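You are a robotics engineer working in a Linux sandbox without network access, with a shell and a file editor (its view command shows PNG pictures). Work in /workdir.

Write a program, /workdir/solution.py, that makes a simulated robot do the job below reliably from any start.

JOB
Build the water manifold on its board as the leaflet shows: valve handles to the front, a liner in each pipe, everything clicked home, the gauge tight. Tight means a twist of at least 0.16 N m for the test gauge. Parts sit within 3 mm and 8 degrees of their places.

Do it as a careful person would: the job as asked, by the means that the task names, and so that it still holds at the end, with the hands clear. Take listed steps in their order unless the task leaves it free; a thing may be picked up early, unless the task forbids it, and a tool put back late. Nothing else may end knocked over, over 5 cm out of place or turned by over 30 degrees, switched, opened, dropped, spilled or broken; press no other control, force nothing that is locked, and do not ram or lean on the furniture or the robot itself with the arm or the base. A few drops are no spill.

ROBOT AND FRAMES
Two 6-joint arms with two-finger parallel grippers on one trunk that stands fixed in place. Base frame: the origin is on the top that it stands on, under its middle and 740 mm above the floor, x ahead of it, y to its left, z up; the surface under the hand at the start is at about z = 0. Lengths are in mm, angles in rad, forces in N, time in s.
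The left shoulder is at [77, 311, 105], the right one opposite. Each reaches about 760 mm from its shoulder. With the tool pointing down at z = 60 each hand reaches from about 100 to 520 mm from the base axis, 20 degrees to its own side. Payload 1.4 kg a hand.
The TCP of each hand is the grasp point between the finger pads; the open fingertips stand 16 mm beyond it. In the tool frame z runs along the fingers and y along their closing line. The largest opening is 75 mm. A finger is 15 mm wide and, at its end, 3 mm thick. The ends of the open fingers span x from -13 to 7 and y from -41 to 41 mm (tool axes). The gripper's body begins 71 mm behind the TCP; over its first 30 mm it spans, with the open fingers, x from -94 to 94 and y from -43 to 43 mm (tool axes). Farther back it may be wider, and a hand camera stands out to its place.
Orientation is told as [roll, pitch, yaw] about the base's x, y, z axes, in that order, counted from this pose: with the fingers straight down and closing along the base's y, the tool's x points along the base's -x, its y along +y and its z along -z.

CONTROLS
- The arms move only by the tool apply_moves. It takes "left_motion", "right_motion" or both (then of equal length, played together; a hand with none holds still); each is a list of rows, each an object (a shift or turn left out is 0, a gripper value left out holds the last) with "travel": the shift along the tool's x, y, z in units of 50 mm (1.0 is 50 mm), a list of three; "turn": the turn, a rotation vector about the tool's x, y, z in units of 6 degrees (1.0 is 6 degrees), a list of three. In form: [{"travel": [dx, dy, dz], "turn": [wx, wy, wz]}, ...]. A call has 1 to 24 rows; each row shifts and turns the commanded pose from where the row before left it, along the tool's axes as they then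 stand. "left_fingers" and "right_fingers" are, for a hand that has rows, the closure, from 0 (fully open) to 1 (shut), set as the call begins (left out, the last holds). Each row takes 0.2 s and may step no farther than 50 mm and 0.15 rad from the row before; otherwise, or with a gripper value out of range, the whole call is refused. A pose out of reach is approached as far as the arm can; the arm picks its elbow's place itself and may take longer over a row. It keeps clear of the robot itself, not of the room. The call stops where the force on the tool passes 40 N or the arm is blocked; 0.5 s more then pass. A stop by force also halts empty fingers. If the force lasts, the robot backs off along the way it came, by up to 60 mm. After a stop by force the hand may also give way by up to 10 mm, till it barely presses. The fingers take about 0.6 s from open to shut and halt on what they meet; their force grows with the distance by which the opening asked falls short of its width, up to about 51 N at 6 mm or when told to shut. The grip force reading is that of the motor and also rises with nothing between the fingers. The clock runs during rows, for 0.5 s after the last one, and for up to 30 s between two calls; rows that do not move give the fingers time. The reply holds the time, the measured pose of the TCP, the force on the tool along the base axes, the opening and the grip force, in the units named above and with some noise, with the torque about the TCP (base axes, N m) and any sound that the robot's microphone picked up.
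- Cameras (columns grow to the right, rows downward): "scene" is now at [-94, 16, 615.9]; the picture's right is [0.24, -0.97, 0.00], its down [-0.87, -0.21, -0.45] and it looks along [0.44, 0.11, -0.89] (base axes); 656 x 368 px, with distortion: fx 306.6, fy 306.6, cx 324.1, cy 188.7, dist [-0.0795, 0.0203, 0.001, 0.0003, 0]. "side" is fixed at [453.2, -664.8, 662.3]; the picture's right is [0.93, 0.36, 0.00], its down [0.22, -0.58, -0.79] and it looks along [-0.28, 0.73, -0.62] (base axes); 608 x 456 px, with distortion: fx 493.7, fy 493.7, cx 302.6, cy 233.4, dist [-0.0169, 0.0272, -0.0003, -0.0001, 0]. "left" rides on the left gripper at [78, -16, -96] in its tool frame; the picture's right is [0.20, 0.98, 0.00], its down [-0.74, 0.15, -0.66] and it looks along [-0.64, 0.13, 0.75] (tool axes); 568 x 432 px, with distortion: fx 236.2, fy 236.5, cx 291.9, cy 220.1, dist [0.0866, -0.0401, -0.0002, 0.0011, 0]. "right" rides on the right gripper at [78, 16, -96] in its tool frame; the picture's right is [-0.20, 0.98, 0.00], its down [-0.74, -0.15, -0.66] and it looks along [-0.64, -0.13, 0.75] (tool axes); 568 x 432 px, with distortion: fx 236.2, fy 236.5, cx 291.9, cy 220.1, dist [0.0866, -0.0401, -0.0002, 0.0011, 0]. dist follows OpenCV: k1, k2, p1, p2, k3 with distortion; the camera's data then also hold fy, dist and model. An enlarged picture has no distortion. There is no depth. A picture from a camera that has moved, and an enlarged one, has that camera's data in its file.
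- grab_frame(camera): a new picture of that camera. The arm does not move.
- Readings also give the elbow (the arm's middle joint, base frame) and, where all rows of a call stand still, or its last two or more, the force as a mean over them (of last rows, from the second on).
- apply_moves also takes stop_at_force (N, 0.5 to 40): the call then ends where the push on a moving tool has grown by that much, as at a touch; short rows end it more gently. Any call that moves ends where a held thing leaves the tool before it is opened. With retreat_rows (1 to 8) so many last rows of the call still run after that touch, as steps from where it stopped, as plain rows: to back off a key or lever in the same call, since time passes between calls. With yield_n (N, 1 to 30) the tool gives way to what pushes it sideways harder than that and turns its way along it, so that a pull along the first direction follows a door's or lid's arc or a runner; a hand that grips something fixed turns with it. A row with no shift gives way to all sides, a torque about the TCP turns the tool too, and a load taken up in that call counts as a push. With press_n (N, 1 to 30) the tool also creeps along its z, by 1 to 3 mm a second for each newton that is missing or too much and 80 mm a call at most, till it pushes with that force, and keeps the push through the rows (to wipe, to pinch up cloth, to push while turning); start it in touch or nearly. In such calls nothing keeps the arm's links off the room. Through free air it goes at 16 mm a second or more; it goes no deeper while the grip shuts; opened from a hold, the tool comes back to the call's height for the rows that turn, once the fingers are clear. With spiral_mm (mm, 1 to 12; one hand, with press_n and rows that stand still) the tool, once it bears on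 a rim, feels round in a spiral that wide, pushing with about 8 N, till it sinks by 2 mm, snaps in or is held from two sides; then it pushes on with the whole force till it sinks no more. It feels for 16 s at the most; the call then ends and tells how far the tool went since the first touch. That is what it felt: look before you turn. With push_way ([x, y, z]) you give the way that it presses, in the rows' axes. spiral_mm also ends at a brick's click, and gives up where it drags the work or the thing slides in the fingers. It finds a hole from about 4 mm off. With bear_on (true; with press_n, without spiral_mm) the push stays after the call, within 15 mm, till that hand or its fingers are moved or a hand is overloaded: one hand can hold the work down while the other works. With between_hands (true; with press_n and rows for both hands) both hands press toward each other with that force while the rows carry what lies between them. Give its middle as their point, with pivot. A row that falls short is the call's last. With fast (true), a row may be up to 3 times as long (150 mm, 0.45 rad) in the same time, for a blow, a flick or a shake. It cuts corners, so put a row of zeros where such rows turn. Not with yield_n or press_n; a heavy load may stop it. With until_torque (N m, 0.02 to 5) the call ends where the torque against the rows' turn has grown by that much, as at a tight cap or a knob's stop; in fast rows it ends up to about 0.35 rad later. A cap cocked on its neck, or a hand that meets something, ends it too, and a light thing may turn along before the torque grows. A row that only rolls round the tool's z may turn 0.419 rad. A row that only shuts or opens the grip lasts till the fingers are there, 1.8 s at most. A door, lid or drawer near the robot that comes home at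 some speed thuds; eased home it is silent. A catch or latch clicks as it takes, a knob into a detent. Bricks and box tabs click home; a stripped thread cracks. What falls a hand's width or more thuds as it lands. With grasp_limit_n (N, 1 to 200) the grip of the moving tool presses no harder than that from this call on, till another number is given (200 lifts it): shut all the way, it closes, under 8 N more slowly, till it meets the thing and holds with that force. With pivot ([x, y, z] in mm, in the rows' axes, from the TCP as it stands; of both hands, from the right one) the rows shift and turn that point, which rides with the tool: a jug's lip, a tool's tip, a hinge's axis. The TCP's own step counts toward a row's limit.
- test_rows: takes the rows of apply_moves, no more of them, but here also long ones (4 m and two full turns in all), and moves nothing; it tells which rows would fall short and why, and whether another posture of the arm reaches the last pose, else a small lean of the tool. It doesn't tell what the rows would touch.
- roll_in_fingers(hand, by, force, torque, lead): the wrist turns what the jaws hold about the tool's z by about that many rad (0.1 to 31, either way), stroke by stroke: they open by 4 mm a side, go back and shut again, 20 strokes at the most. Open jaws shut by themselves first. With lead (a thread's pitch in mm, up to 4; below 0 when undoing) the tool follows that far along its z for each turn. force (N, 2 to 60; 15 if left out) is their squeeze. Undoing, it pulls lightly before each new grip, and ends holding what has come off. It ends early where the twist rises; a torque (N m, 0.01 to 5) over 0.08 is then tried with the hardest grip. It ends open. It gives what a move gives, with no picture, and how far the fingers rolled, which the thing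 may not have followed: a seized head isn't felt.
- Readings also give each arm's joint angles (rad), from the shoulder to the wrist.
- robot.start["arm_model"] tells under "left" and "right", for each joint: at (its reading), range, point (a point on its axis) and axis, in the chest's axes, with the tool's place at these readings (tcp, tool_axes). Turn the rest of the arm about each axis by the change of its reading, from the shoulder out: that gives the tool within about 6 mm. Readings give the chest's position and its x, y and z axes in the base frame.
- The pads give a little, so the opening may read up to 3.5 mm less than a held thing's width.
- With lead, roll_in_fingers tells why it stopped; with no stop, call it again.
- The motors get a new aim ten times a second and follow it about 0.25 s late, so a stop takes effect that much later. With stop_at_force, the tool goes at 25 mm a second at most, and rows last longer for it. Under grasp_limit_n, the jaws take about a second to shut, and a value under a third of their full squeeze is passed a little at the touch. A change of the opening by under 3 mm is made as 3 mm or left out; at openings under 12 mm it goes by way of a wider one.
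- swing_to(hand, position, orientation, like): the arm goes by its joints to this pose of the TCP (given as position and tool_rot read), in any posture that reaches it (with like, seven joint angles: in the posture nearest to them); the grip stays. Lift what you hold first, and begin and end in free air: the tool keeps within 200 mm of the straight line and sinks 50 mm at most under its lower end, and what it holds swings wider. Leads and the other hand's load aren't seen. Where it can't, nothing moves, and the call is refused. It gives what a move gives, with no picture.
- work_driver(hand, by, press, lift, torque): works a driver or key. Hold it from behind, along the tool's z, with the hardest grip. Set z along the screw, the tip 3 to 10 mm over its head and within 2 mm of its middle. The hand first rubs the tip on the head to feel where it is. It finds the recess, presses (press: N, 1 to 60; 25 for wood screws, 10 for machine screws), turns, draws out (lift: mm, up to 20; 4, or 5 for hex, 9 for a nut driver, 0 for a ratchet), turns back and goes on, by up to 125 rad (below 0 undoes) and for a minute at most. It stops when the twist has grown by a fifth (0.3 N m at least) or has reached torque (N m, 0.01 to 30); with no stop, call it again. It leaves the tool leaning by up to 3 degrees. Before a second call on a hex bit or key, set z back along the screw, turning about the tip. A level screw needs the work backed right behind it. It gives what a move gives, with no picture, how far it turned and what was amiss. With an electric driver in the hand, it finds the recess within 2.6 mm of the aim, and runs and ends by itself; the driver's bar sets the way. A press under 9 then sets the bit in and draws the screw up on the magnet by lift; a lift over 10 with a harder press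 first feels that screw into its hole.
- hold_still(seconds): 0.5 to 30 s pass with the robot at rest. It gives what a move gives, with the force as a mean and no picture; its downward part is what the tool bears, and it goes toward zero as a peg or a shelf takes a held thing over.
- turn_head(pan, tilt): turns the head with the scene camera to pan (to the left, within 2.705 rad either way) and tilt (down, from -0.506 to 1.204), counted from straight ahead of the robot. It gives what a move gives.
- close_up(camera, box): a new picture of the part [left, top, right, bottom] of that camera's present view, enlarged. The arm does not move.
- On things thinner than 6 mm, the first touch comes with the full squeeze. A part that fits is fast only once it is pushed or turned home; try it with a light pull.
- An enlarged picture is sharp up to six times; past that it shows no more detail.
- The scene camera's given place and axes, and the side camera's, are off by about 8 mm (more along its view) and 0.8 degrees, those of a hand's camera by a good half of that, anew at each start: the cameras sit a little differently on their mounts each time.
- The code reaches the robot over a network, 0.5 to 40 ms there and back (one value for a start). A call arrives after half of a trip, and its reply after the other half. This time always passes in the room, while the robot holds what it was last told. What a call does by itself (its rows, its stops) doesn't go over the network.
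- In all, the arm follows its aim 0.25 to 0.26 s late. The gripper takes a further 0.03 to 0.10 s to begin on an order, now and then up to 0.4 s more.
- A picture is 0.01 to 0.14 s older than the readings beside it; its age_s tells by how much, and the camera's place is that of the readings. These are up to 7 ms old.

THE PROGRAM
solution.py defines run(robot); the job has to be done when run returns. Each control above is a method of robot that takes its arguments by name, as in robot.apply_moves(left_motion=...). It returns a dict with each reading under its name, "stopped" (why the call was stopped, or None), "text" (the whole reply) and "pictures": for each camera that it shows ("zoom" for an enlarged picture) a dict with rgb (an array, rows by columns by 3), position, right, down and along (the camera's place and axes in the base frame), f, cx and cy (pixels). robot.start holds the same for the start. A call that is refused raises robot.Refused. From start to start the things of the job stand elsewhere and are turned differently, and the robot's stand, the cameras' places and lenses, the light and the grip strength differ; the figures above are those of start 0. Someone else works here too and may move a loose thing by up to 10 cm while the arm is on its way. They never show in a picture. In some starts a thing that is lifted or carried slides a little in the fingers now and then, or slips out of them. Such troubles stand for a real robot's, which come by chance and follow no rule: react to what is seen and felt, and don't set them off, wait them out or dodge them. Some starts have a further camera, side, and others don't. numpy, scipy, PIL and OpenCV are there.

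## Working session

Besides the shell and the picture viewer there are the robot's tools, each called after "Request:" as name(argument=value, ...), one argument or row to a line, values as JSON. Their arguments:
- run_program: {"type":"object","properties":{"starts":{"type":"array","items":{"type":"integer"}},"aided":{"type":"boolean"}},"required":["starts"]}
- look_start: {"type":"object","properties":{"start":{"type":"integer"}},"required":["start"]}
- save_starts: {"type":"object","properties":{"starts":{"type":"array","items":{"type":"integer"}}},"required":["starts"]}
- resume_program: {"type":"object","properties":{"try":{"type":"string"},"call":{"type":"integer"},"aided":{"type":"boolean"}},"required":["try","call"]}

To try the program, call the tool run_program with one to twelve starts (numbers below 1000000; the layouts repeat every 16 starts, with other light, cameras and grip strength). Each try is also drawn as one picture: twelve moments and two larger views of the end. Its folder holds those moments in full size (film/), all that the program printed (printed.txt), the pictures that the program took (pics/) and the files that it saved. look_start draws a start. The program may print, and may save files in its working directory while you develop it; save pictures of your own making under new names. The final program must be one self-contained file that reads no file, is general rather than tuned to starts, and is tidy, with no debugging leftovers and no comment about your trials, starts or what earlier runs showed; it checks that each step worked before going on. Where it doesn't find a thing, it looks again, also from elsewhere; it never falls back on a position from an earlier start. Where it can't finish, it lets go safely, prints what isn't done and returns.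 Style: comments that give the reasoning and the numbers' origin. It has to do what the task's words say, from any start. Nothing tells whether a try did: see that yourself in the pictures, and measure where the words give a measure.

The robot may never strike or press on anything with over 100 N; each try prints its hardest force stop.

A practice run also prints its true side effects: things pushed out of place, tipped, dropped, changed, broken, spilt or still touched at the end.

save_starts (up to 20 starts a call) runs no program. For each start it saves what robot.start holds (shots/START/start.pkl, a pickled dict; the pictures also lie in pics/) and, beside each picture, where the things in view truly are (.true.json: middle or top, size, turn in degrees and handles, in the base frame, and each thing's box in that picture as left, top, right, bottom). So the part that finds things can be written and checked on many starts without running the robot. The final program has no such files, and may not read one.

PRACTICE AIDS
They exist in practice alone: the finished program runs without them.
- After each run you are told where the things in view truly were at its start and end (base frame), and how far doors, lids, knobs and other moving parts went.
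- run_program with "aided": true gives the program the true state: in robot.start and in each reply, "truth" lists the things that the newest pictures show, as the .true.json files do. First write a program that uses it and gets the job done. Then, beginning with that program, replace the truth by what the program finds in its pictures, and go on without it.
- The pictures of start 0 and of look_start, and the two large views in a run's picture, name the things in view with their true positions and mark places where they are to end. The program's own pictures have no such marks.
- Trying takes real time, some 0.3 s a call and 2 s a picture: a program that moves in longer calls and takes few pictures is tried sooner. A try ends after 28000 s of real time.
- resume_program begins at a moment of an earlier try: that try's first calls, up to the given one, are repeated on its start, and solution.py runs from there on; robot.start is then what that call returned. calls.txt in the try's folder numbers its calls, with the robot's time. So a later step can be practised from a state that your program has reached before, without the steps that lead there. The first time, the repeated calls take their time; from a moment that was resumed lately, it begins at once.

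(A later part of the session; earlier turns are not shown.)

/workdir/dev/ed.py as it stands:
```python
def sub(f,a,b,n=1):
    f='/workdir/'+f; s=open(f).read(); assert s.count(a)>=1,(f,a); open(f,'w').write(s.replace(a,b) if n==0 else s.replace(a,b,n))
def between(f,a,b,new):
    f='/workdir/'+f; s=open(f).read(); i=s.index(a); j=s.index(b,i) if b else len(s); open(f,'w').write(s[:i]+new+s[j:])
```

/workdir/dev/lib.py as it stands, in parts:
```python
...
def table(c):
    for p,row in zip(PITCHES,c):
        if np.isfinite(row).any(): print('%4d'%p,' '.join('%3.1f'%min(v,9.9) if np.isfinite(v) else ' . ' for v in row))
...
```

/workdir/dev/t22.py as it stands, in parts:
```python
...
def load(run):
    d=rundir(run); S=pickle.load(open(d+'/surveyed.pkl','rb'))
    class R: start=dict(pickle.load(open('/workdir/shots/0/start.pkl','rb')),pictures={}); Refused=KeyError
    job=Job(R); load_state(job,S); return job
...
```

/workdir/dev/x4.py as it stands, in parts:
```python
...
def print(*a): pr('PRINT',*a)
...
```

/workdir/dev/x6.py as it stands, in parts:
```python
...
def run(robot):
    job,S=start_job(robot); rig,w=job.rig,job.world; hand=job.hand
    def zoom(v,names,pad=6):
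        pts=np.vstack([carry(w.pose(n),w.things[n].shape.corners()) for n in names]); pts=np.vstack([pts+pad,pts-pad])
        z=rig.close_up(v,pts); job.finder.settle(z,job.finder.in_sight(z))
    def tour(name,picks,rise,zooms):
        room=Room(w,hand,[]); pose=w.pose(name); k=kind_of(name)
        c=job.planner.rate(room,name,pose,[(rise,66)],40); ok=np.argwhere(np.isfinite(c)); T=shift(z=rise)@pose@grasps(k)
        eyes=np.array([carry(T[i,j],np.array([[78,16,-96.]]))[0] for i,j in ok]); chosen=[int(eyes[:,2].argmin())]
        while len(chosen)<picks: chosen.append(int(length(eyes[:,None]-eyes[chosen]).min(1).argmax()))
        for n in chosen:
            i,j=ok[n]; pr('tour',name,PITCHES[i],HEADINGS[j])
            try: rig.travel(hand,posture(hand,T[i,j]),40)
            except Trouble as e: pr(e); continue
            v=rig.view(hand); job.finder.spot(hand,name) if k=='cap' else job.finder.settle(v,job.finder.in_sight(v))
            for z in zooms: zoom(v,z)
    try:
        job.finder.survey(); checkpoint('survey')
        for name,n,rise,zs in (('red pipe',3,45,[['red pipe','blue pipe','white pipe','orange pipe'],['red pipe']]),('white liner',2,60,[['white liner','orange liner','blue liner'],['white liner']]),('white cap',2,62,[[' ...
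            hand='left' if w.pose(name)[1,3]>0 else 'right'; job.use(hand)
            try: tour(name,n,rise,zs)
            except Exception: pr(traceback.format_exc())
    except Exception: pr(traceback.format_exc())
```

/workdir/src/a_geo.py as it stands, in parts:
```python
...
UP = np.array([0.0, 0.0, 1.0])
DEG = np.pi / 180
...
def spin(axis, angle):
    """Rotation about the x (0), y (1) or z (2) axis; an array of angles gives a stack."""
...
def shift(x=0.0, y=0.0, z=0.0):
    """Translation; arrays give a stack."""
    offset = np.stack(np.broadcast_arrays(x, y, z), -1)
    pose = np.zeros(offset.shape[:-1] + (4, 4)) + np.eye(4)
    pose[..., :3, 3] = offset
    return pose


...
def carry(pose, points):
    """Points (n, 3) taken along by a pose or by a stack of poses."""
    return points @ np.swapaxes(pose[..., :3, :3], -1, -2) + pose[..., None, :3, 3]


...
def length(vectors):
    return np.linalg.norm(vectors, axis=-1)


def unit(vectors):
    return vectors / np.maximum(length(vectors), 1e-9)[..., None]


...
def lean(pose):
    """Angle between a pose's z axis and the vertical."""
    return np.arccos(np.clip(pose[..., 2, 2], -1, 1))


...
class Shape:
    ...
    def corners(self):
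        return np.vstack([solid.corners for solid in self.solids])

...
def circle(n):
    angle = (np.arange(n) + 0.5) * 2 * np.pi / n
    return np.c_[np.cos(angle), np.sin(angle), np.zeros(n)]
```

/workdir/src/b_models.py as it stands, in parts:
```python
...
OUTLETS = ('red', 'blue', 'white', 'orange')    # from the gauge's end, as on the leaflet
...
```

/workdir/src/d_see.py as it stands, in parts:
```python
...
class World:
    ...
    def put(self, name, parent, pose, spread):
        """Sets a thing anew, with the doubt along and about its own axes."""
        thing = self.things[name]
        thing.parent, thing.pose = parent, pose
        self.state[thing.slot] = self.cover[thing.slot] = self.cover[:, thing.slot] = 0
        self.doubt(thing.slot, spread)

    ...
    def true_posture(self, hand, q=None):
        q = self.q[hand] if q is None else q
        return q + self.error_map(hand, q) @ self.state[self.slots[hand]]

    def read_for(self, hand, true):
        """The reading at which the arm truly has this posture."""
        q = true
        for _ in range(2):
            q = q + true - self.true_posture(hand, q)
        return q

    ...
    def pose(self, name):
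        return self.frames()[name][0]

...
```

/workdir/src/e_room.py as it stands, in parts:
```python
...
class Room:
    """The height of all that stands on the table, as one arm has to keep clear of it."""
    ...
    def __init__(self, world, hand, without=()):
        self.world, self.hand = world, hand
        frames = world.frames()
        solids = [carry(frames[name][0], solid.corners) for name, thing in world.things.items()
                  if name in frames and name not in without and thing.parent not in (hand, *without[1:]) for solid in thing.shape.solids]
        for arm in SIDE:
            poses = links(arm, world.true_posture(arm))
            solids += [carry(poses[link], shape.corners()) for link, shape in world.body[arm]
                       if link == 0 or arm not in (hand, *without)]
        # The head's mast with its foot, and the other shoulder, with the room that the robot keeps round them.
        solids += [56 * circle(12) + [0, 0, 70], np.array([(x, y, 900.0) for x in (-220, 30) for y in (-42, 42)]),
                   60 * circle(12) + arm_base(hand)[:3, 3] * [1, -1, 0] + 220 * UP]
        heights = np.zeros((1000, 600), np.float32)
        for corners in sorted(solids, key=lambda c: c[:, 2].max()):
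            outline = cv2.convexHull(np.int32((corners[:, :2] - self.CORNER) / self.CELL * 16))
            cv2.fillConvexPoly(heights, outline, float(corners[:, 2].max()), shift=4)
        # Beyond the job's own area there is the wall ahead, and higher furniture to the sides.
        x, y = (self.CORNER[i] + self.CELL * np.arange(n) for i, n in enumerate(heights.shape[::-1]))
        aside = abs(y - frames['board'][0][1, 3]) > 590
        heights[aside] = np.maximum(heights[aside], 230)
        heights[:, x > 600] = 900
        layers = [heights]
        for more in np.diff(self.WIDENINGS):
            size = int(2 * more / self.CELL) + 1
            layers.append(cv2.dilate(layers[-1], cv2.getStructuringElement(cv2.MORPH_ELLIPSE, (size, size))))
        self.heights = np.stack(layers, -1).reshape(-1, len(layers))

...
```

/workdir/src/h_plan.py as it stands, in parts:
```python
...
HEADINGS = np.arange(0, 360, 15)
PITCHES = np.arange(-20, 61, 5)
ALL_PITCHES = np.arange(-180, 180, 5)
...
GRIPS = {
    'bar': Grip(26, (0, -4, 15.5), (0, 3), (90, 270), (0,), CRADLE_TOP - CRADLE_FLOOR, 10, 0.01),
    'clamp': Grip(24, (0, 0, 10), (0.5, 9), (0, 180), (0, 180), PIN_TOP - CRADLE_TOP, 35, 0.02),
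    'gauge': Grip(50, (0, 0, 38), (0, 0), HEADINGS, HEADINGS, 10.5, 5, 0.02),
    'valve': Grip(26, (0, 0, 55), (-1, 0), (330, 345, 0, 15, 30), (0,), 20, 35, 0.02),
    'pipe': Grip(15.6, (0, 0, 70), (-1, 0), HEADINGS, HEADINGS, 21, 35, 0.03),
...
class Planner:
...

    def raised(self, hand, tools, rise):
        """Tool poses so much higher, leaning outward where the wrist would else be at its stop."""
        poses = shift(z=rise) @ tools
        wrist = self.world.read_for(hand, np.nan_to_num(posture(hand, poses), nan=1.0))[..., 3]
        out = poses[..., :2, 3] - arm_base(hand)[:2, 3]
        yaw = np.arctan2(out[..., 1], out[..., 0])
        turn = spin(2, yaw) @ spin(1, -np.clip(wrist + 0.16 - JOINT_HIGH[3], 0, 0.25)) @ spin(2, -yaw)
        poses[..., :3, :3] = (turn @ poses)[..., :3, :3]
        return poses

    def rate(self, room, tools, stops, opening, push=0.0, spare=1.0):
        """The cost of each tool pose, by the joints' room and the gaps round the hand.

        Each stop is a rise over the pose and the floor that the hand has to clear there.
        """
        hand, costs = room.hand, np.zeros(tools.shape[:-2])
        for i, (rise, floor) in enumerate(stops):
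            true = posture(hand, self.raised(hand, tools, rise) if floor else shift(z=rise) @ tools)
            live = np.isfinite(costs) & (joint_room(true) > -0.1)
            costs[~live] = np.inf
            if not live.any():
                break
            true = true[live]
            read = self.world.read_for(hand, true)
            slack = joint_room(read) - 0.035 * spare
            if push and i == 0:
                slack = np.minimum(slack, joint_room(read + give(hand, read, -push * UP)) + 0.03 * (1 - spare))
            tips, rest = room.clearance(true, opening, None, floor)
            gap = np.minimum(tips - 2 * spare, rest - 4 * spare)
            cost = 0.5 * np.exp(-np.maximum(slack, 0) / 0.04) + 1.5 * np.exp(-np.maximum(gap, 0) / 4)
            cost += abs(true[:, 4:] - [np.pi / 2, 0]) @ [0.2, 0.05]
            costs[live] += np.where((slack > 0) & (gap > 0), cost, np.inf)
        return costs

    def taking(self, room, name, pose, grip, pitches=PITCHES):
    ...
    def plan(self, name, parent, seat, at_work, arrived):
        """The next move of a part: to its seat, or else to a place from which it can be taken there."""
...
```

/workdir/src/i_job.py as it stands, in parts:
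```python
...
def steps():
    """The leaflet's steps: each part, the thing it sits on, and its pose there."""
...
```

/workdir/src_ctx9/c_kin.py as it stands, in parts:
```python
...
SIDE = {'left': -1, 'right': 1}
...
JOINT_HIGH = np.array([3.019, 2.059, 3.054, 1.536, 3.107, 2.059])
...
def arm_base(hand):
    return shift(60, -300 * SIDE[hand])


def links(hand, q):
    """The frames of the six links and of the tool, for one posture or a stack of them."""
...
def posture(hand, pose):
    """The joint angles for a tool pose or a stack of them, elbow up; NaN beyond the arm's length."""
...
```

```bash
cd /workdir; cat src/i_job.py; cat dev/harness.py dev/x4.py
```

```text
# ---------------------------------------------------------------------------------------------
# The job
# ---------------------------------------------------------------------------------------------

BAR_WEIGHT = 6.5
SNAPS = ('clamp', 'valve', 'pipe', 'cap')
SMALL = ('pipe', 'liner', 'cap')    # these are aimed by enlarged pictures


def steps():
    """The leaflet's steps: each part, the thing it sits on, and its pose there."""
    yield 'bar', 'board', shift(z=CRADLE_FLOOR)
    yield 'first clamp', 'board', shift(0, PIN_Y, CRADLE_TOP)
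    yield 'second clamp', 'board', shift(0, -PIN_Y, CRADLE_TOP)
    yield 'gauge', 'bar', shift(0, PORT_Y, PORT_TOP - GRIPS['gauge'].depth)
    for colour in OUTLETS:
        yield colour + ' valve', 'bar', shift(0, STUB_Y[colour], STUB_TOP - GRIPS['valve'].depth)
    for kind, under, top in (('pipe', 'valve', 66), ('liner', 'pipe', 83.8), ('cap', 'pipe', 85.3)):
        for colour in OUTLETS:
            yield f'{colour} {kind}', f'{colour} {under}', shift(z=top - GRIPS[kind].depth)


class Job:
    def __init__(self, robot):
        self.rig = Rig(robot)
        self.world = self.rig.world
        self.finder, self.planner = Finder(self.rig), Planner(self.world)
        self.hand = None    # the one at work; the other is parked
        self.move = None    # of the part in hand
        self.origin = None  # the parent and the pose from which that was taken
        self.troubles = Trouble, robot.Refused, np.linalg.LinAlgError
        self.done = []
        self.fast = set()   # the parts that were heard to snap home, and the gauge once tight

    def use(self, hand):
        if self.hand not in (hand, None):
            self.rig.park(self.hand)
        self.hand = hand

    def holds(self, name):
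        return self.world.things[name].parent in SIDE

    def held(self, name):
        """A held part's pose in the tool."""
        return inverse(self.world.pose(self.hand)) @ self.world.pose(name)

    def seat(self):
        return self.world.pose(self.move.parent) @ self.move.seat

    def over(self, name, rise):
        """The tool's pose that has the held part so high over its seat."""
        held = self.held(name)
        left = tilt_in_fingers(held, self.move.grasp) * (1 - self.move.share)
        return self.world.pose(self.move.parent) @ shift(z=rise) @ self.move.seat @ inverse(held @ nudge(left))

    def offset(self, name):
        """Where a part is thought to be, against its seat."""
        pose = inverse(self.world.pose(self.move.parent)) @ self.world.pose(name)
        return np.r_[pose[:3, 3] - self.move.seat[:3, 3], as_six(inverse(self.move.seat) @ pose)[3:]]

    def foot(self, name):
        """The lowest corners of a held part, in the tool."""
        corners = self.world.things[name].shape.corners()
        return carry(self.held(name), corners[corners[:, 2] < 2])

    def height(self, name):
        """How high the highest point of a held part's foot is over its seat."""
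        return carry(inverse(self.seat()) @ self.world.pose(self.hand), self.foot(name))[:, 2].max()

    def approach(self, name, parent, seat):
        """Brings a hand over a part, and returns that pose once the part is seen right under it."""
        world, rig = self.world, self.rig
        seen = False
        for _ in range(8):
            if not self.finder.known(name):
                self.finder.look_again(name)
                self.hand, seen = None, False
            if not self.finder.known(name):
                raise Trouble(f'the {name} is not to be found')
            move = self.move = self.planner.plan(name, parent, seat, self.hand, seen)
            pose = world.pose(name)
            above = self.planner.raised(move.hand, pose @ move.grasp, self.planner.rises(name, pose, pose @ move.grasp)[0])
            off = as_six(inverse(world.pose(move.hand)) @ above)
            if seen and move.hand == self.hand and length(off[:3]) < 30 and length(off[3:]) < 0.45:
                return above
            self.use(move.hand)
            self.planner.failed.append((name, move.hand, above))    # unless the hand gets there
            rig.travel(move.hand, posture(move.hand, above), move.width + SPARE)
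            self.planner.failed.pop()
            seen = self.finder.spot(move.hand, name)
        raise Trouble(f'the {name} cannot be made out')

    def take(self, name, parent, seat):
        """Closes a hand on a part, and lifts it unless it stands in its seat already."""
        world, rig, grip = self.world, self.rig, GRIPS[kind_of(name)]
        above = self.approach(name, parent, seat)
        hand, pose, seated = self.hand, world.pose(name), world.things[name].parent == parent
        tool = pose @ self.move.grasp
        self.origin = world.things[name].parent, inverse(world.pose(world.things[name].parent)) @ pose
        if abs(world.opening[hand] - self.move.width - SPARE) > 4:
            rig.set_fingers(hand, self.move.width + SPARE)
        rig.steer(hand, above, 25)
        rig.steer(hand, shift(z=15) @ tool, 20)
        miss = rig.servo(hand, tool, 0.7 if kind_of(name) == 'liner' else 1.8, pace=10)
        if length(miss[0]) > 6 or abs(rig.set_fingers(hand, 0) - self.move.width) > 3.8:
            self.finder.astray.add(name)
            self.planner.failed.append((name, hand, tool))
            raise Trouble(f'the fingers did not close on the {name}')
        # The flat fingers square the part up and centre it; only its place in their plane stays.
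        off = as_six(inverse(world.pose(hand)) @ tool) * [1, 0, 1, 0, 1, 0]
        world.put(name, hand, nudge(off) @ inverse(self.move.grasp), (0, 0, 0, 0, 0, 0.12 * (kind_of(name) == 'valve')))
        self.finder.loosen(name, 1.5)
        if seated and self.move.parent == parent:
            if len(grip.alike) > 1:
                turn = heading(inverse(world.pose(parent) @ seat) @ pose)
                step = 2 * np.pi / len(grip.alike)
                self.move = self.move._replace(seat=seat @ spin(2, step * round(turn / step)))
            return self.sight(name)
        rig.weight[hand] = BAR_WEIGHT * (name == 'bar')
        rig.steer(hand, shift(z=25) @ tool, 12)
        rig.servo(hand, self.planner.raised(hand, tool, self.planner.rises(name, pose, tool)[1]), 6, pace=25)
        self.finder.held(self.finder.close_up(hand, name, 15) if kind_of(name) in SMALL else rig.view(hand), name)

    def sight(self, name, close=None):
        """Looks at the held part and its seat; failing that, in the other enlargement."""
        close = kind_of(name) in SMALL if close is None else close
        self.finder.shake(self.move.parent)
        if not (self.finder.sight(self.hand, name, close) or self.finder.sight(self.hand, name, not close)):
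            raise Trouble(f'the {name} or its seat cannot be made out')

    def keep_aim(self, name):
        aimed = self.planner.aim(name, self.move, (0,))
        if not aimed:
            raise Trouble(f'the {name} has shifted in the fingers')
        self.move = aimed

    def bring(self, name, rise):
        """Carries the held part over its seat, with room to spare should it slide, and looks at both."""
        load = self.world.things[name].shape, self.held(name)
        above = self.planner.raised(self.hand, self.over(name, rise), HOVER)
        self.rig.travel(self.hand, self.rig.reach(self.hand, above), load=load)
        self.sight(name, False)
        self.keep_aim(name)

    def enter(self, name):
        """Gets the held part's foot into its seat. Where it lands on the rim, it is lifted and aimed anew."""
        rig, hand, mouth = self.rig, self.hand, GRIPS[kind_of(name)].depth
        # A miss that the pictures do not show is searched for on a small circle.
        for aside in shift(*np.vstack([np.zeros((2, 3)), 1.3 * circle(6)[[0, 3, 1, 4, 2, 5]]]).T):
            rig.servo(hand, aside @ self.over(name, mouth + 5), 1.5, self.foot(name))
            self.sight(name)
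            if kind_of(name) in SMALL:
                self.finder.cross_check(name)
            self.keep_aim(name)
            rig.servo(hand, aside @ self.over(name, mouth + 2.5), 0.6, self.foot(name))
            for rise in (mouth - 3, mouth - 8):
                rig.steer(hand, aside @ self.over(name, rise), 4, free=False)
            if name == 'bar':
                # The cradles' end walls have no lead-in: an end that lands on one is slid off it.
                for along in (0, 4, -4, 0):
                    rig.steer(hand, shift(*along * self.seat()[:3, 1]) @ self.over(name, 14), 4, free=False)
            self.sight(name)
            if self.height(name) < mouth - (4.5 if name == 'bar' else 2.5):
                return
        raise Trouble(f'the {name} does not enter its seat')

    def lower(self, name):
        """Lowers the held part till it is home or holds the hand up. A liner falls the rest of the way."""
        lowest = 6 if kind_of(name) == 'liner' and self.move.parent != 'table' else -4
        for rise in np.arange(self.offset(name)[2] - 7, lowest - 5, -7):
            self.rig.steer(self.hand, self.over(name, max(rise, lowest)), 4, free=False)
            if self.offset(name)[2] > rise + 5:
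                break

    def let_go(self, name):
        """Opens the fingers with the arm slack, and draws the hand up and clear."""
        world, rig, hand, kind = self.world, self.rig, self.hand, kind_of(name)
        rig.weight[hand] = 0.0
        rig.play(hand, [rig.lead(hand, world.q[hand], 0.5)] * 2)
        proud = kind in SNAPS and name not in self.fast and self.move.parent != 'table'
        world.put(name, self.move.parent, self.move.seat @ shift(z=proud * max(0, self.offset(name)[2])),
                  (0.4, 0.4, 2, 0.008, 0.008, 0.1 * (kind == 'valve')))
        for touched in (name, name, self.move.parent):
            self.finder.shake(touched)
        rig.set_fingers(hand, self.move.width + 12)
        top = carry(world.pose(name), world.things[name].shape.corners())[:, 2].max()
        tool = world.pose(hand)
        rig.steer(hand, shift(z=12) @ tool, 8)
        rig.steer(hand, self.planner.raised(hand, tool, max(top, Room.LOOSE_TOP) + 30 - tool[2, 3]), 20)

    def set_down(self, name):
        self.bring(name, 15)
        self.lower(name)
        self.let_go(name)
        self.world.doubt(self.world.things[name].slot, (2, 2, 0, 0, 0, 0))
        if name not in self.finder.LOOSE:   # it stands on a narrow foot
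            self.finder.astray.add(name)

    def screw(self):
        """Screws the gauge in, stroke by stroke, and tightens it."""
        world, rig, hand = self.world, self.rig, self.hand
        level = list(PITCHES).index(0)
        seat = self.seat()
        tools = seat @ shift(z=2) @ grasps(GRIPS['gauge'])[level]
        free = np.isfinite(self.planner.seating(Room(world, hand, ['gauge', *SIDE]), 'gauge', seat @ grasps(GRIPS['gauge'])[level]))
        # A stroke goes clockwise over the longest run of headings that the arm has room for.
        joined = free & np.roll(free, 1) & (abs(np.diff(posture(hand, tools)[np.arange(-1, len(tools)), 5])) < 1)
        runs = [np.argmin(np.roll(joined, -1 - i)[::-1]) for i in range(len(tools))]
        first, stroke = tools[np.argmax(runs)], max(runs) * 15 * DEG
        if stroke < 0.5:
            raise Trouble('there is no room to turn the gauge')

        def turn(start, end, push=0.0):
            """Turns the tool clockwise about the port. Returns the twist, by the lag of the wrist's roll."""
            angles = np.linspace(start, end, int(abs(end - start) / 0.13) + 2)[1:]
            lag = rig.follow(hand, seat @ spin(2, -angles) @ inverse(seat) @ first, push)
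            return SIDE[hand] * lag[5] * STIFFNESS[5] / 1000

        def regrip(angle, squeeze):
            rig.set_fingers(hand, GRIPS['gauge'].width + 12)
            turn(angle, 0)
            rig.servo(hand, first, 1.5)
            if abs(rig.set_fingers(hand, 0, squeeze) - GRIPS['gauge'].width) > 4:
                raise Trouble('the gauge is out of its port')

        world.put('gauge', 'bar', self.move.seat, (0.3, 0.3, 0.5, 0.008, 0.008, 0))
        angle = (heading(first) - heading(world.pose(hand)) + 0.2) % (2 * np.pi) - 0.2
        # The thread has four turns. A grip of 8 N slips at about 0.25 N m, which ends the free run
        # gently; one of 20 N slips at about 0.55 N m, well over the twist asked for and friction.
        for _ in range(int(6 * 2 * np.pi / stroke) + 3):
            regrip(angle, 8)
            angle = stroke
            if turn(0, stroke, 2) > 0.15:
                regrip(angle, 20)
                twists = []
                for angle in np.arange(0.1, 0.51, 0.1):
                    twists.append(turn(angle - 0.1, angle))
                if max(twists) > 0.35:
                    return self.fast.add('gauge')
        raise Trouble('the gauge does not get tight')

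    def is_home(self, name):
        """Looks at a part that was let go. Half the allowed turn leaves room for the look's own error."""
        view = self.finder.close_up(self.hand, name, 10, 30) if kind_of(name) in SMALL else self.rig.view(self.hand)
        if not (name in self.finder.settle(view, self.finder.in_sight(view, name)) or name in self.fast):
            self.world.things[name].parent = None
            return False
        off = self.offset(name)
        if kind_of(name) in SNAPS:
            return name in self.fast and abs(off[5]) < 4 * DEG
        # The clamps and the caps only snap home with the bar and the liners right down.
        return name == 'gauge' or abs(off[2]) < 4

    def advance(self, name, parent, seat, misses):
        """Takes a part on by one move, from wherever it is. Tells whether it is then home."""
        kind = kind_of(name)
        if not self.holds(name):
            self.take(name, parent, seat)
        snaps = self.rig.snaps
        carried = self.move.parent == 'table' or self.height(name) > GRIPS[kind].depth or length(self.offset(name)[:2]) > 8
        if carried:
            aimed = misses < 2 and self.move.seat is not None and self.planner.aim(name, self.move, GRIPS[kind].alike)
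            self.move = aimed or self.planner.rest(name, self.move)
            if self.move.parent == 'table':
                self.set_down(name)
                return False
            self.bring(name, GRIPS[kind].depth)
            self.enter(name)
        if name == 'gauge':
            self.screw()
        else:
            self.lower(name)
            # A hand that leans far would push askew, so it first takes the part anew in its seat.
            if kind in SNAPS and name not in self.fast and not (carried and lean(self.move.grasp) < 143 * DEG):
                self.rig.press(self.hand, self.over(name, 0), snaps)
            if self.rig.snaps > snaps:
                self.fast.add(name)
        self.let_go(name)
        return self.is_home(name)

    def back_off(self, name):
        """After a failure the hand goes straight up till it is clear, with the part if it holds it."""
        world, rig, hand = self.world, self.rig, self.hand
        if self.holds(name) and name in self.fast:
            return self.let_go(name)
        load = (world.things[name].shape, self.held(name)) if self.holds(name) else None
        if not load:
            rig.set_fingers(hand, max(world.opening[hand], self.move.width + SPARE))
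        rises = np.arange(0, 130, 10)
        poses = self.planner.raised(hand, np.array([world.pose(hand)] * len(rises)), rises)
        true = posture(hand, poses)
        within = np.flatnonzero(joint_room(true) > 0)
        if len(within):
            gaps = np.minimum(*Room(world, hand).clearance(true[within], world.opening[hand], load, Room.LOOSE_TOP))
            rig.servo(hand, poses[within[np.minimum(gaps, 12).argmax()]], 4, pace=10)

    def mark_slip(self, name, parent, seat):
        """A part that has slipped is taken to be in its seat if it was over that, else where it came from."""
        over_seat = length((inverse(self.world.pose(parent) @ seat) @ self.world.pose(self.hand))[:2, 3]) < 20
        self.world.put(name, *((parent, seat) if over_seat else self.origin), (1, 1, 1, 0.02, 0.02, 0))
        self.finder.astray.add(name)

    def fit(self, name, parent, seat):
        """One part, from where it lies to its seat. A part that keeps missing is set down and taken anew."""
        misses = 0
        for _ in range(14):
            try:
                if self.advance(name, parent, seat, misses):
                    return
                misses = 0
            except self.troubles as trouble:
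                print(f'Trying again: {trouble}.')
                if isinstance(trouble, Slip):
                    self.mark_slip(name, parent, seat)
                misses = (misses + 1) * self.holds(name)
                self.calmly(self.back_off, name)
        raise Trouble(f'the {name} could not be fitted')

    def push_home(self, name):
        """Pushes on a clamp with the shut fingers, as the gauge leaves no room to grip it."""
        world, rig = self.world, self.rig
        hand, grasp = self.planner.pushing(name)
        self.use(hand)
        above = self.planner.raised(hand, world.pose(name) @ grasp, GRIPS['hump'].depth + HOVER)
        rig.travel(hand, rig.reach(hand, above), 1)
        world.doubt(world.things[name].slot, (0, 0, 2, 0, 0, 0))
        view = rig.view(hand)
        self.finder.settle(view, self.finder.in_sight(view, name))
        rig.servo(hand, shift(z=6) @ world.pose(name) @ grasp, 1.5)
        rig.press(hand, world.pose(name) @ grasp, rig.snaps)
        rig.steer(hand, above, 12)

    def build(self):
        self.finder.survey()
        for name, parent, seat in steps():
            self.fit(name, parent, seat)
            self.done.append(name)
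            # A sideways push on a tall part rolls the bar, which can lever a clamp off its catch.
            if self.rig.popped:
                self.rig.popped = False
                for clamp in (part for part in self.done if kind_of(part) == 'clamp'):
                    self.calmly(self.push_home, clamp)

    def give_up(self):
        for name in [name for name, _, _ in steps() if self.holds(name)]:
            self.move = self.planner.rest(name, self.move)
            self.set_down(name)

    def calmly(self, action, *arguments):
        """Does what can be done of an action that only clears up."""
        try:
            if self.hand:
                action(*arguments)
        except self.troubles as trouble:
            print(f'While clearing up: {trouble}.')


def run(robot):
    job = Job(robot)
    try:
        job.build()
    except job.troubles as trouble:
        print(f'Stopping: {trouble}.')
        job.calmly(job.give_up)
    job.calmly(job.use, None)
    left = [name for name, _, _ in steps() if name not in job.done]
    print('Not fitted: ' + ', '.join(left) + '.' if left else 'The manifold is built.')


# ==== DEV HARNESS ====
import pickle, time, traceback, os
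np.set_printoptions(precision=2, suppress=True, linewidth=170)
_OUT = open('out.txt', 'w'); _T0 = time.time(); _TAP = None; _JOB = None; RESUME = None; VERB = 1
import builtins
def pr(*a): builtins.print('%3d %4.0f' % (_TAP.n, _TAP.t), *a, file=_OUT, flush=True)
_USUAL = ('stops so far', 'hardest press', 'left joints allow', 'right joints allow', 't:', 'left_', 'right_', 'chest', 'head pan')
class Tap:
    def __init__(s, robot):
        global _TAP; _TAP = s
        s.r, s.start, s.Refused = robot, robot.start, robot.Refused; s.n = s.n0 = 0; s.t = 0; s.truth = {}; s.keep('start', {}, robot.start)
    def keep(s, name, k, r):
        r = dict(r); s.t = r.get('t', s.t)
        for t in r.get('truth') or []: s.truth.setdefault(t['name'], {})[s.n] = s.truth.get(t['name'], {}).get(s.n, []) + [t]
        if r.get('pictures'):
            r['pictures'] = {c: dict(p, rgb=cv2.imencode('.png', p['rgb'])[1]) for c, p in r['pictures'].items() if c != 'side'}
        with open('log.pkl', 'ab') as f: pickle.dump((name, k, r), f)
    def __getattr__(s, name):
        if name.startswith('__'): raise AttributeError(name)
        def f(**k):
            r = getattr(s.r, name)(**k); s.n += 1; s.keep(name, k, r)
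            odd = [l for l in r['text'].split('\n') if l and not l.startswith(_USUAL)]
            if odd and name not in ('grab_frame', 'close_up'): pr('>>', name, ' | '.join(odd)[:500])
            return r
        return f
_TRUE = {'bar': 'brass manifold bar', 'clamp': 'saddle clamp', 'gauge': 'test gauge', 'liner': 'pipe liner'}
def true_of(name):
    k = kind_of(name); c = name.split()[0]
    if name == 'gauge2':
        n = max(_TAP.truth['test gauge']); t = _TAP.truth['test gauge'][n][0]; return 'true@%d %s yaw %s tilt %s z %s' % (n, t['centre'], t['yaw'], t['tilt'], t['foot_top_z'])
    key = _TRUE.get(k) or {'valve': c + ' ball valve', 'pipe': c + ' pipe length'}.get(k)
    if key not in _TAP.truth or not _JOB.finder.known(name): return ''
    n = max(_TAP.truth[key]); mid = carry(_JOB.world.pose(name), _JOB.world.things[name].shape.middle()[None])[0]
    t = min(_TAP.truth[key][n], key=lambda t: length(mid - t['centre']))
    return 'true@%d %s yaw %s tilt %s z %s est %s' % (n, t['centre'], t['yaw'], t['tilt'], t['foot_top_z'], mid.round(1))
def dump_state(job):
    w, r = job.world, job.rig
    return dict(state=w.state.copy(), cover=w.cover.copy(), things={n: (t.parent, t.pose) for n, t in w.things.items()}, slots={n: t.slot for n, t in w.things.items()}, q=dict(w.q), opening=dict(w.opening), head=w.head,
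                aim=dict(r.aim), sag={h: v.copy() for h, v in r.sag.items()}, weight=dict(r.weight), table=r.table_colour, lenses={c:dict(vars(l)) for c,l in r.lenses.items()}, hand=job.hand, n=_TAP.n, i=_TAP.n - _TAP.n0)
def load_state(job, S):
    w, r = job.world, job.rig
    w.state, w.cover, w.q, w.opening, w.head = S['state'].copy(), S['cover'].copy(), dict(S['q']), dict(S['opening']), S['head']
    for n, (p, T) in S['things'].items(): w.things[n].parent, w.things[n].pose, w.things[n].slot = p, T, S['slots'][n]
    if RESUME and os.path.exists(os.path.dirname(RESUME)+'/first.pkl'): job.finder.boxes, job.finder.first_seen = pickle.load(open(os.path.dirname(RESUME)+'/first.pkl','rb')); save_first(job)
    if 'astray' in S: job.finder.astray, job.finder.stands, job.finder.empty, job.origin = S['astray']
    r.aim, r.sag, r.weight, r.table_colour, job.hand = dict(S['aim']), dict(S['sag']), dict(S['weight']), S['table'], S['hand']
    for c,p in pickle.load(open('/workdir/shots/0/start.pkl','rb'))['pictures'].items():
        r.lenses[c]=Lens(p)
        if c in S.get('lenses',{}): vars(r.lenses[c]).update(S['lenses'][c])
    if S.get('move'): m=list(S['move']); job.move=Move(*(m if len(m)==7 else m[:3]+[GRIPS[kind_of(S['name'])].width]+m[3:]))
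    job.done=list(S.get('done_list',())); job.fast=set(S.get('fast',())); r.stopped=set(S.get('stopped',()))
def save_first(job): pickle.dump((job.finder.boxes, job.finder.first_seen), open('first.pkl','wb'))
def checkpoint(tag, **more):
    pickle.dump(dict(dump_state(_JOB), move=_JOB.move and tuple(_JOB.move), fast=set(_JOB.fast), done_list=list(_JOB.done), stopped=set(_JOB.rig.stopped), astray=(_JOB.finder.astray,_JOB.finder.stands,_JOB.finder.empty,_JOB.origin), **more), open('state_%03d.pkl' % _TAP.n, 'wb')); pr('== checkpoint', tag)
def start_job(robot):
    global _JOB
    tap = Tap(robot)
    if RESUME: tap.start = dict(robot.start, pictures={})
    _JOB = Job(tap); S = None
    if RESUME: S = pickle.load(open(RESUME, 'rb')); load_state(_JOB, S); tap.n = tap.n0 = S['n']
    return _JOB, S
_vinit = View.__init__
def _vi(s, camera, picture, table):
    _vinit(s, camera, picture, table); s.raw = picture['rgb']; s.n = _TAP.n; s.over = None
    if _JOB.hand:
        with open('views.pkl', 'ab') as f: pickle.dump(('before', s.n, camera, small(dump_state(_JOB))), f)
def small(S): return dict(S, cover=S['cover'].astype(np.float32))
View.__init__ = _vi
_fit = World.fit
def _f(s, view, names):
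    m = _fit(s, view, names); m.view = view
    if view.camera != 'scene' or VERB > 1 or _JOB.hand:
        pr('   fit', view.camera, 'strain %.1f' % m.strain, '; '.join('%s %d/%d/%d' % (n, 100 * m.shown[n], 100 * m.edges[n], 100 * m.colour[n]) for n in names if m.shown[n] > .05))
    return m
World.fit = _f
_acc = World.accept
def _a(s, m):
    _acc(s, m); v = m.view; sc = 1.6
    if v.over is None: v.over = cv2.resize(np.ascontiguousarray(v.raw[:, :, ::-1]), None, fx=sc, fy=sc, interpolation=cv2.INTER_CUBIC)
    for p, h in zip(m.samples.pixels, m.hit): cv2.circle(v.over, tuple(int(a) for a in ((p + .5) * sc - .5) * 16), 13, (0, 255, 0) if h else (255, 0, 255), -1, cv2.LINE_AA, 4)
    cv2.imwrite('fit_%03d.jpg' % v.n, v.over)
    if _JOB.hand:
        with open('views.pkl', 'ab') as f: pickle.dump(('after', v.n, v.camera, dict(dump_state(_JOB), cover=None, names=[n for n in m.edges if m.sound(n)])), f)
World.accept = _a
_steer = Rig.steer
def _s(s, hand, pose, *a, **k):
    r = _steer(s, hand, pose, *a, **k); T = s.world.pose(hand)
    if VERB: pr('   steer', hand[0], pose[:3, 3].round(0), 'miss', (T[:3, 3] - pose[:3, 3]).round(1), (as_six(T @ inverse(pose))[3:] * 1e3).round(0), 'sag', (s.sag[hand] * 1e3).round(0), 'F', s.reply[hand + '_force'], a[1:] or '', k or '')
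    return r
Rig.steer = _s
_plan = Planner.plan
def _p(s, name, *a):
    m = _plan(s, name, *a); pr('plan', name, m.hand, '%.2f' % m.cost, 'pitch', round(180 - lean(m.grasp) / DEG), m.parent, true_of(name)); return m
Planner.plan = _p
def off(name):
    o=_JOB.offset(name); return 'off %s'%((o*[1,1,1,1e3,1e3,1e3]).round(1))
def wrapm(cls,m,after):
    f=getattr(cls,m)
    def g(s,*a,**k):
        r=f(s,*a,**k); after(r,*a); return r
    setattr(cls,m,g)
def print(*a): pr('PRINT',*a)
def hold(name):
    return 'hold %s'%((as_six(_JOB.move.grasp@_JOB.held(name))*[1,1,1,1/DEG,1/DEG,1/DEG]).round(1))
wrapm(Job,'take',lambda r,name,*a:(pr('picked',name,'width',_JOB.world.opening[_JOB.hand],hold(name)),checkpoint(name+' picked',name=name)))
wrapm(Job,'sight',lambda r,name,*c:pr('sight',off(name),hold(name),true_of(name)))
wrapm(Finder,'cross_check',lambda r,name:pr('cross',off(name),true_of(name),true_of(_JOB.move.parent)))
wrapm(Job,'lower',lambda r,name:pr('lowered',off(name)))
wrapm(Planner,'aim',lambda r,name,m,t:(r is None or r.share<1 or not np.allclose(r.seat,m.seat)) and pr('aim',r and (r.parent,r.share,round(heading(inverse(m.seat)@r.seat)/DEG))))
wrapm(Job,'is_home',lambda r,name:pr('HOME' if r else 'NOT HOME',name,off(name) if _JOB.finder.known(name) else '',true_of(name)))
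wrapm(Job,'fit',lambda r,name,*a:checkpoint(name+' done',name=name,done=1))
wrapm(Job,'back_off',lambda r,name:checkpoint(name+' backed off',name=name))
wrapm(Finder,'survey',lambda r:(save_first(_JOB),checkpoint('survey')))
_play=Rig.play; _PRESS=[0]
def _pl(s,hand,*a,**k):
    r=_play(s,hand,*a,**k)
    if _PRESS[0]: pr('  push',s.reply[hand+'_force'],s.reply[hand+'_wrist_torque'],(s.world.pose(hand)[:3,3]-_PRESS[0][0][:3,3]).round(1))
    return r
Rig.play=_pl; _press=Rig.press
def _pr(s,hand,pose,n):
    _PRESS[0]=(pose,) if PUSHLOG else 0
    try: r=_press(s,hand,pose,n)
    finally: _PRESS[0]=0
    pr('pressed',s.snaps-n); return r
Rig.press=_pr
_tinit=Trouble.__init__
VERB=0; LAST=20; PUSHLOG=1; HOOK=None
wrapm(Job,'push_home',lambda r,name:pr('pushed home',name))
wrapm(Finder,'look_again',lambda r,name:pr('looked again',name,_JOB.finder.known(name) and (_JOB.world.things[name].parent,as_six(_JOB.world.pose(name)).round(2),true_of(name))))
_run=run; _steps=steps; _Job=Job
def run(robot):
    global Job, steps
    job,S=start_job(robot); todo=list(_steps())[:LAST]
    if S:
        job.finder.survey=lambda:None
        if 'name' in S:
            k=[t[0] for t in todo].index(S['name'])+('done' in S or 'move' not in S); job.done=[t[0] for t in todo[:k]]; todo=todo[k:]
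    steps=lambda:todo; Job=lambda robot:job
    try:
        if HOOK: HOOK(job)
        _run(robot)
    except Exception: pr(traceback.format_exc())
    pr('END cpu %.0f'%time.process_time())
```

```bash
cd /workdir; cat dev/t22.py; cat dev/ed.py; cat dev/x8.py; sed -n 1,60p dev/t20.py; ls runs/034_start9 | grep -v fit_ | head -30
```

```text
exec(open('/workdir/dev/lib.py').read())
def load(run):
    d=rundir(run); S=pickle.load(open(d+'/surveyed.pkl','rb'))
    class R: start=dict(pickle.load(open('/workdir/shots/0/start.pkl','rb')),pictures={}); Refused=KeyError
    job=Job(R); load_state(job,S); return job
if __name__=='__main__':
  for run in sys.argv[1:]:
    job=load(run); w=job.world; t=time.time(); out=[]; hand=None
    for name,parent,seat in steps():
        if not job.finder.known(name): out.append(name+' UNKNOWN'); w.put(name,parent,seat,np.zeros(6)); continue
        s=''
        for k in range(4):
            try: m=job.planner.plan(name,parent,seat,hand,False)
            except Trouble as e: s+=' FAIL'; break
            hand=m.hand
            if m.seat is None: s+=' LOOK'; break
            s+='%s%.1f/%d'%(m.hand[0],m.cost,round(180-lean(m.grasp)/DEG))
            w.put(name,m.parent,m.seat,np.zeros(6))
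            if m.parent==parent: break
            s+='>'
        w.put(name,parent,seat,np.zeros(6)); out.append(kind_of(name)[:2]+':'+s)
    print(run,'y%.0f'%w.pose('board')[1,3],'%.0fs'%(time.time()-t),' '.join(out),flush=True)
def sub(f,a,b,n=1):
    f='/workdir/'+f; s=open(f).read(); assert s.count(a)>=1,(f,a); open(f,'w').write(s.replace(a,b) if n==0 else s.replace(a,b,n))
def between(f,a,b,new):
    f='/workdir/'+f; s=open(f).read(); i=s.index(a); j=s.index(b,i) if b else len(s); open(f,'w').write(s[:i]+new+s[j:])
VERB=0
def run(robot):
    import resource
    job,S=start_job(robot); w=job.world
    job.finder.survey()
    o=[]
    for n,t in w.things.items():
        if not t.slot: continue
        if not job.finder.known(n): o.append('MISSING '+n); continue
        k=kind_of(n); key=_TRUE.get(k) or {'valve':n.split()[0]+' ball valve','pipe':n.split()[0]+' pipe length'}.get(k)
        if key in _TAP.truth:
            ts=[x for v in _TAP.truth[key].values() for x in v]; mid=carry(w.pose(n),t.shape.middle()[None])[0]
            tr=min(ts,key=lambda x:length(mid-x['centre'])); e=length(mid-tr['centre']); dy=wrap(heading(w.pose(n))-(tr['yaw']+90)*DEG)/DEG
            if e>4 or (k in('valve','bar') and abs(dy)>12): o.append('%s %.0f mm %.0f deg'%(n,e,dy))
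    builtins.print('; '.join(o),'mem',resource.getrusage(0).ru_maxrss>>10,'cpu %.0f'%time.process_time()); pr(o)
exec(open('/workdir/dev/lib.py').read())
import resource
def surveyed(run):
    R=Replay(rundir(run)); job=Job(R); job.rig.park=lambda *h:None
    i=[k for k,l in enumerate(R.L) if l[0]=='grab_frame'][0]-1
    ff=job.finder.fit_fingers
    def fb(f=job.finder.find_board): R.i=i; job.world.note(unpack(R.L[i][2])); f()
    job.finder.find_board=fb
    job.finder.survey(); return job,R
if __name__=='__main__':
  for run in sys.argv[1:]:
    t=time.time(); job,R=surveyed(run); w=job.world
    tr=[x for l in R.L[:14] for x in l[2].get('truth') or []]
    err={n:min(length(carry(w.pose(n),T.shape.middle()[None])[0]-x['centre']) for x in tr) for n,T in w.things.items() if T.slot and T.parent and kind_of(n) in GRIPS and kind_of(n)!='cap'}
    print(run,'%.0fs'%(time.time()-t),resource.getrusage(0).ru_maxrss>>10,'missing',[n for n,T in w.things.items() if not T.parent],'err %.0f..%.0f'%(min(err.values()),max(err.values())),flush=True)
    pickle.dump(dict(state=w.state,cover=w.cover,things={n:(T.parent,T.pose) for n,T in w.things.items()},slots={n:T.slot for n,T in w.things.items()},q=w.q,opening=w.opening,head=w.head,aim=job.rig.aim,sag=job.rig.sag,weight=job.rig.weight,table=job.rig.table_colour,hand=None),open(rundir(run)+'/surveyed.pkl','wb'))
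calls.txt
film
film.png
log.pkl
out.txt
pics
printed.txt
solution.py
state_029.pkl
state_039.pkl
state_063.pkl
state_075.pkl
state_097.pkl
state_106.pkl
state_127.pkl
state_149.pkl
state_171.pkl
state_193.pkl
state_215.pkl
state_238.pkl
state_260.pkl
state_282.pkl
state_304.pkl
state_326.pkl
state_348.pkl
state_370.pkl
state_392.pkl
surveyed.pkl
views.pkl
```

```bash
cd /workdir; cat dev/lib.py; cat dev/t25.py | head -60
```

```text
import glob,pickle,json,time,sys,os
for _f in sorted(glob.glob('/workdir/src/*.py')): exec(compile(open(_f).read(),_f,'exec'))
np.set_printoptions(precision=3,suppress=True,linewidth=170)
def draw(view,rgb,samples,hit=None,sc=1.6,extra=None):
    m=cv2.resize(np.ascontiguousarray(rgb[:,:,::-1]),None,fx=sc,fy=sc,interpolation=cv2.INTER_CUBIC)
    def dot(p,c,r=14):
        if abs(p).max()<5000: cv2.circle(m,tuple(int(a) for a in ((p+.5)*sc-.5)*16),r,c,-1,cv2.LINE_AA,4)
    if samples is not None:
        for i,p in enumerate(samples.pixels): dot(p,(0,255,0) if hit is None or hit[i] else (255,0,255))
    if extra is not None:
        for p in extra: dot(p,(255,255,0))
    return m
def head_pose(pic):
    A=np.array([pic['right'],pic['down'],pic['along']],float); u,_,v=np.linalg.svd(A); T=shift(*pic['position']); T[:3,:3]=(u@v).T; return T
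def truth(s):
    T={}
    for f in sorted(glob.glob(f'/workdir/shots/{s}/pics/*.true.json')):
        for t in json.load(open(f))['things']: T[(t['name'],tuple(t['centre']))]=t
    return list(T.values())
def mont(ims,cols,name,w=None):
    w=w or ims[0].shape[1]; ims=[cv2.resize(m,(w,int(w*m.shape[0]/m.shape[1])),interpolation=cv2.INTER_AREA) for m in ims]; rows=[]
    for i in range(0,len(ims),cols):
        r=ims[i:i+cols]; H=max(m.shape[0] for m in r)
        rows.append(np.hstack([np.pad(m,((0,H-m.shape[0]),(0,0),(0,0))) for m in r]+[np.zeros((H,w,3),np.uint8)]*(cols-len(r))))
    cv2.imwrite(name,np.vstack(rows))
def load_log(d):
    L=[]
    with open(os.path.join(d,'log.pkl'),'rb') as f:
        while True:
            try: L.append(pickle.load(f))
            except EOFError: return L
def unpack(r):
    r=dict(r)
    if r.get('pictures'): r['pictures']={c:dict(p,rgb=cv2.imdecode(p['rgb'],1)) for c,p in r['pictures'].items()}
    return r
class Replay:
    Refused=Exception
    def __init__(s,d): s.L=load_log(d); s.start=unpack(s.L[0][2]); s.i=0
    def __getattr__(s,name):
        def f(**k):
            j=s.i+1
            while j<len(s.L) and s.L[j][0]!=name and name!='apply_moves': j+=1
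            if j<len(s.L) and s.L[j][0]==name: s.i=j
            return unpack(s.L[s.i][2])
        return f
_V=View
class View(_V):
    def __init__(s,c,p,t): _V.__init__(s,c,p,t); s.table=t; s.raw=p['rgb']
def rundir(n): return f'/workdir/runs/{n}' if os.path.isdir(f'/workdir/runs/{n}') else sorted(glob.glob(f'/workdir/runs/{n}*'))[0]
def load_state(job,S):
    w,r=job.world,job.rig
    w.state,w.q,w.opening,w.head=S['state'].copy(),dict(S['q']),dict(S['opening']),S['head']
    if S['cover'] is not None: w.cover=S['cover'].astype(float)
    for n,(p,T) in S['things'].items(): w.things[n].parent,w.things[n].pose,w.things[n].slot=p,T,S.get('slots',{}).get(n,w.things[n].slot)
    if 'astray' in S: job.finder.astray,job.finder.stands,job.finder.empty,job.origin=S['astray']
    r.aim,r.sag,r.weight,r.table_colour,job.hand=dict(S['aim']),dict(S['sag']),dict(S['weight']),S['table'],S['hand']
def load_all(f):
    L=[]
    with open(f,'rb') as f:
        while True:
            try: L.append(pickle.load(f))
            except EOFError: return L
def job_at(run,n):
    d=rundir(run); L=load_log(d)
    class R: start=dict(unpack(L[0][2]),pictures={}); Refused=KeyError
    job=Job(R); S=pickle.load(open(f'{d}/state_{n:03d}.pkl','rb')); load_state(job,S); return job,S,L
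def table(c):
    for p,row in zip(PITCHES,c):
        if np.isfinite(row).any(): print('%4d'%p,' '.join('%3.1f'%min(v,9.9) if np.isfinite(v) else ' . ' for v in row))
def view_at(run,n,first=0,tag='before'):
    d=rundir(run); L=load_log(d)
    class R: start=dict(unpack(L[0][2]),pictures={}); Refused=KeyError
    job=Job(R); V=[v for v in load_all(d+'/views.pkl') if v[1]==n and v[0]=='before'][0]; S=V[3]; load_state(job,S)
    r=unpack(L[S['i']][2]); p=r['pictures'].get('zoom') or r['pictures'][V[2]]
    return job,View(V[2],p,job.rig.table_colour[V[2]])
def crop(m,c,half,sc=1.6):
    c=(np.array(c)*sc).astype(int); h=int(half*sc); return cv2.getRectSubPix(m,(2*h,2*h),tuple(float(a) for a in c))
_LOGS={}
def pic(run,n):
    if run not in _LOGS: _LOGS[run]=load_log(rundir(run))
    p=unpack(_LOGS[run][n][2])['pictures']; return (p.get('zoom') or list(p.values())[0])
def bgr(p): return np.ascontiguousarray(p['rgb'][:,:,::-1])
exec(open('/workdir/dev/t22.py').read().split("if __name__")[0])
import re
from scipy.optimize import minimize
O=pickle.load(open('/workdir/runs/035_start9/rows.pkl','rb')); job=load('034_start9'); W=job.world
for n,t in W.things.items():
    if t.slot and n!='board': t.parent=None
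W.put('board','table',shift(500,0,-100),np.zeros(6))
def data(G):
    ok,bad=[],[]
    for h,q0,q1,t in G:
        Q=np.linspace(q0,q1,25); m=re.search(r'\(row (\d+)',t)
        if m: k=int(m.group(1)); ok.append(Q[k-1]); bad.append(Q[k])
        else: ok.append(q1)
    return G[0][0],np.array(ok),np.array(bad)
def comps(h,q):
    P=links(h,q); parts=[(l,sh.skin(10)) for l,sh in W.body[h] if l>0]+[(6,np.vstack([finger_shape(k).skin(8)+[0,k*37.5,0] for k in (-1,1)]))]
    return P,{nm:carry(P[l],p) for nm,(l,p) in zip('up fore wr mot palm cam fing'.split(),parts)}
def rod(pts,a,lo,hi):
    p=pts-a; p[...,2]-=np.clip(p[...,2],lo,hi); return length(p).min(1)
pc=lambda a:np.percentile(a,[0,3,10,50,90,97,100]).round()
if __name__=='__main__':
  for G in (O[:330],O[330:500],O[500:]):
    h,ok,bad=data(G); room=Room(W,h,['x',*SIDE])
    g=[np.minimum(*room.clearance(q,75,None,-99)) for q in (ok,bad)]; print(h,'mine ok',pc(g[0]),'bad',pc(g[1]))
    F=[]
    for q in (ok,bad):
        P,C=comps(h,q); f={}
        for c,pts in C.items():
            if c not in('up','fore'):
                f[c,'own']=rod(pts,arm_base(h)[:3,3],0,100); f[c,'upper']=rod(carry(inverse(P[1]),pts),0,0,264)
            f[c,'other']=rod(pts,arm_base(h)[:3,3]*[1,-1,1],0,100); f[c,'mast']=rod(pts,0,0,700)
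        F.append(f)
    for k in F[0]:
        lo=np.percentile(F[0][k],1); n=(F[1][k]<lo).sum()
        if n>2: print('  ',k,'ok min',F[0][k].min().round(),lo.round(),'explains',n,'of',len(bad))
    ex=np.any([F[1][k]<np.percentile(F[0][k],1) for k in F[0]],0); print('  unexplained',(~ex).sum(), 'margin',pc(np.min([F[1][k]-np.percentile(F[0][k],1) for k in F[0]],0)))
```

```bash
cd /workdir; export OMP_NUM_THREADS=1; cat > /tmp/e1.py <<'E'
exec(open('/workdir/dev/ed.py').read())
sub('src/h_plan.py','PITCHES = np.arange(-20, 61, 5)','PITCHES = np.arange(-35, 61, 5)')
between('src/h_plan.py','    def raised(','    def rate(','''    def raised(self, hand, tools, rise):
        """Tool poses so much higher. They keep off the shoulder, and lean out where the wrist would be at its stop."""
        out = (tools[..., :3, 3] - arm_base(hand)[:3, 3]) * [1, 1, 0]
        poses = shift(z=rise) @ tools
        poses[..., :3, 3] += unit(out) * (np.clip(160 - length(out), 0, 70) * np.clip((rise - 25) / 50, 0, 1))[..., None]
        wrist = self.world.read_for(hand, np.nan_to_num(posture(hand, poses), nan=1.0))[..., 3]
        yaw = np.arctan2(out[..., 1], out[..., 0])
        turn = spin(2, yaw) @ spin(1, -np.clip(wrist + 0.16 - JOINT_HIGH[3], 0, 0.25)) @ spin(2, -yaw)
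        poses[..., :3, :3] = (turn @ poses)[..., :3, :3]
        return poses

''')
sub('src/e_room.py',"""        # The head's mast with its foot, and the other shoulder, with the room that the robot keeps round them.
        solids += [56 * circle(12) + [0, 0, 70], np.array([(x, y, 900.0) for x in (-220, 30) for y in (-42, 42)]),
                   60 * circle(12) + arm_base(hand)[:3, 3] * [1, -1, 0] + 220 * UP]
""","""        # The head's mast with its foot, and both shoulders, with the room that the robot keeps round them.
        solids += [56 * circle(12) + [0, 0, 70], np.array([(x, y, 900.0) for x in (-220, 30) for y in (-42, 42)])]
        solids += [60 * circle(16) + arm_base(arm)[:3, 3] + (140 if arm == hand else 220) * UP for arm in SIDE]
""")
sub('src/e_room.py',"""        for arm in SIDE:
            poses = links(arm, world.true_posture(arm))
            solids += [carry(poses[link], shape.corners()) for link, shape in world.body[arm]
                       if link == 0 or arm not in (hand, *without)]
""","""        for arm in set(SIDE) - {hand, *without}:
            poses = links(arm, world.true_posture(arm))
            solids += [carry(poses[link], shape.corners()) for link, shape in world.body[arm]]
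""")
E
python3 /tmp/e1.py; cat > dev/t26.py <<'E'
exec(open('/workdir/dev/t22.py').read().split("if __name__")[0])
job=load('034_start9'); w=job.world; P=job.planner
S=list(steps())
for name,parent,seat in S[:16]: w.put(name,parent,seat,np.zeros(6))
for c in OUTLETS: print(c,w.pose(c+' cap')[:3,3])
for name in ('orange cap','red cap'):
  for h in SIDE:
    print(name,h); table(P.taking(Room(w,h,[name,*SIDE]),name,w.pose(name),GRIPS['cap']))
  name,parent,seat=[s for s in S if s[0]==name][0]
  m=P.plan(name,parent,seat,None,False); print(m.cost,m.hand,m.parent,180-lean(m.grasp)/DEG,m.seat[:3,3])
E
timeout 300 python3 dev/t26.py
```

```text
Traceback (most recent call last):
  File "/workdir/dev/t26.py", line 5, in <module>
    for c in OUTLETS: print(c,w.pose(c+' cap')[:3,3])
                              ~~~~~~^^^^^^^^^^
  File "/workdir/src/d_see.py", line 299, in pose
    return self.frames()[name][0]
           ~~~~~~~~~~~~~^^^^^^
KeyError: 'red cap'
```

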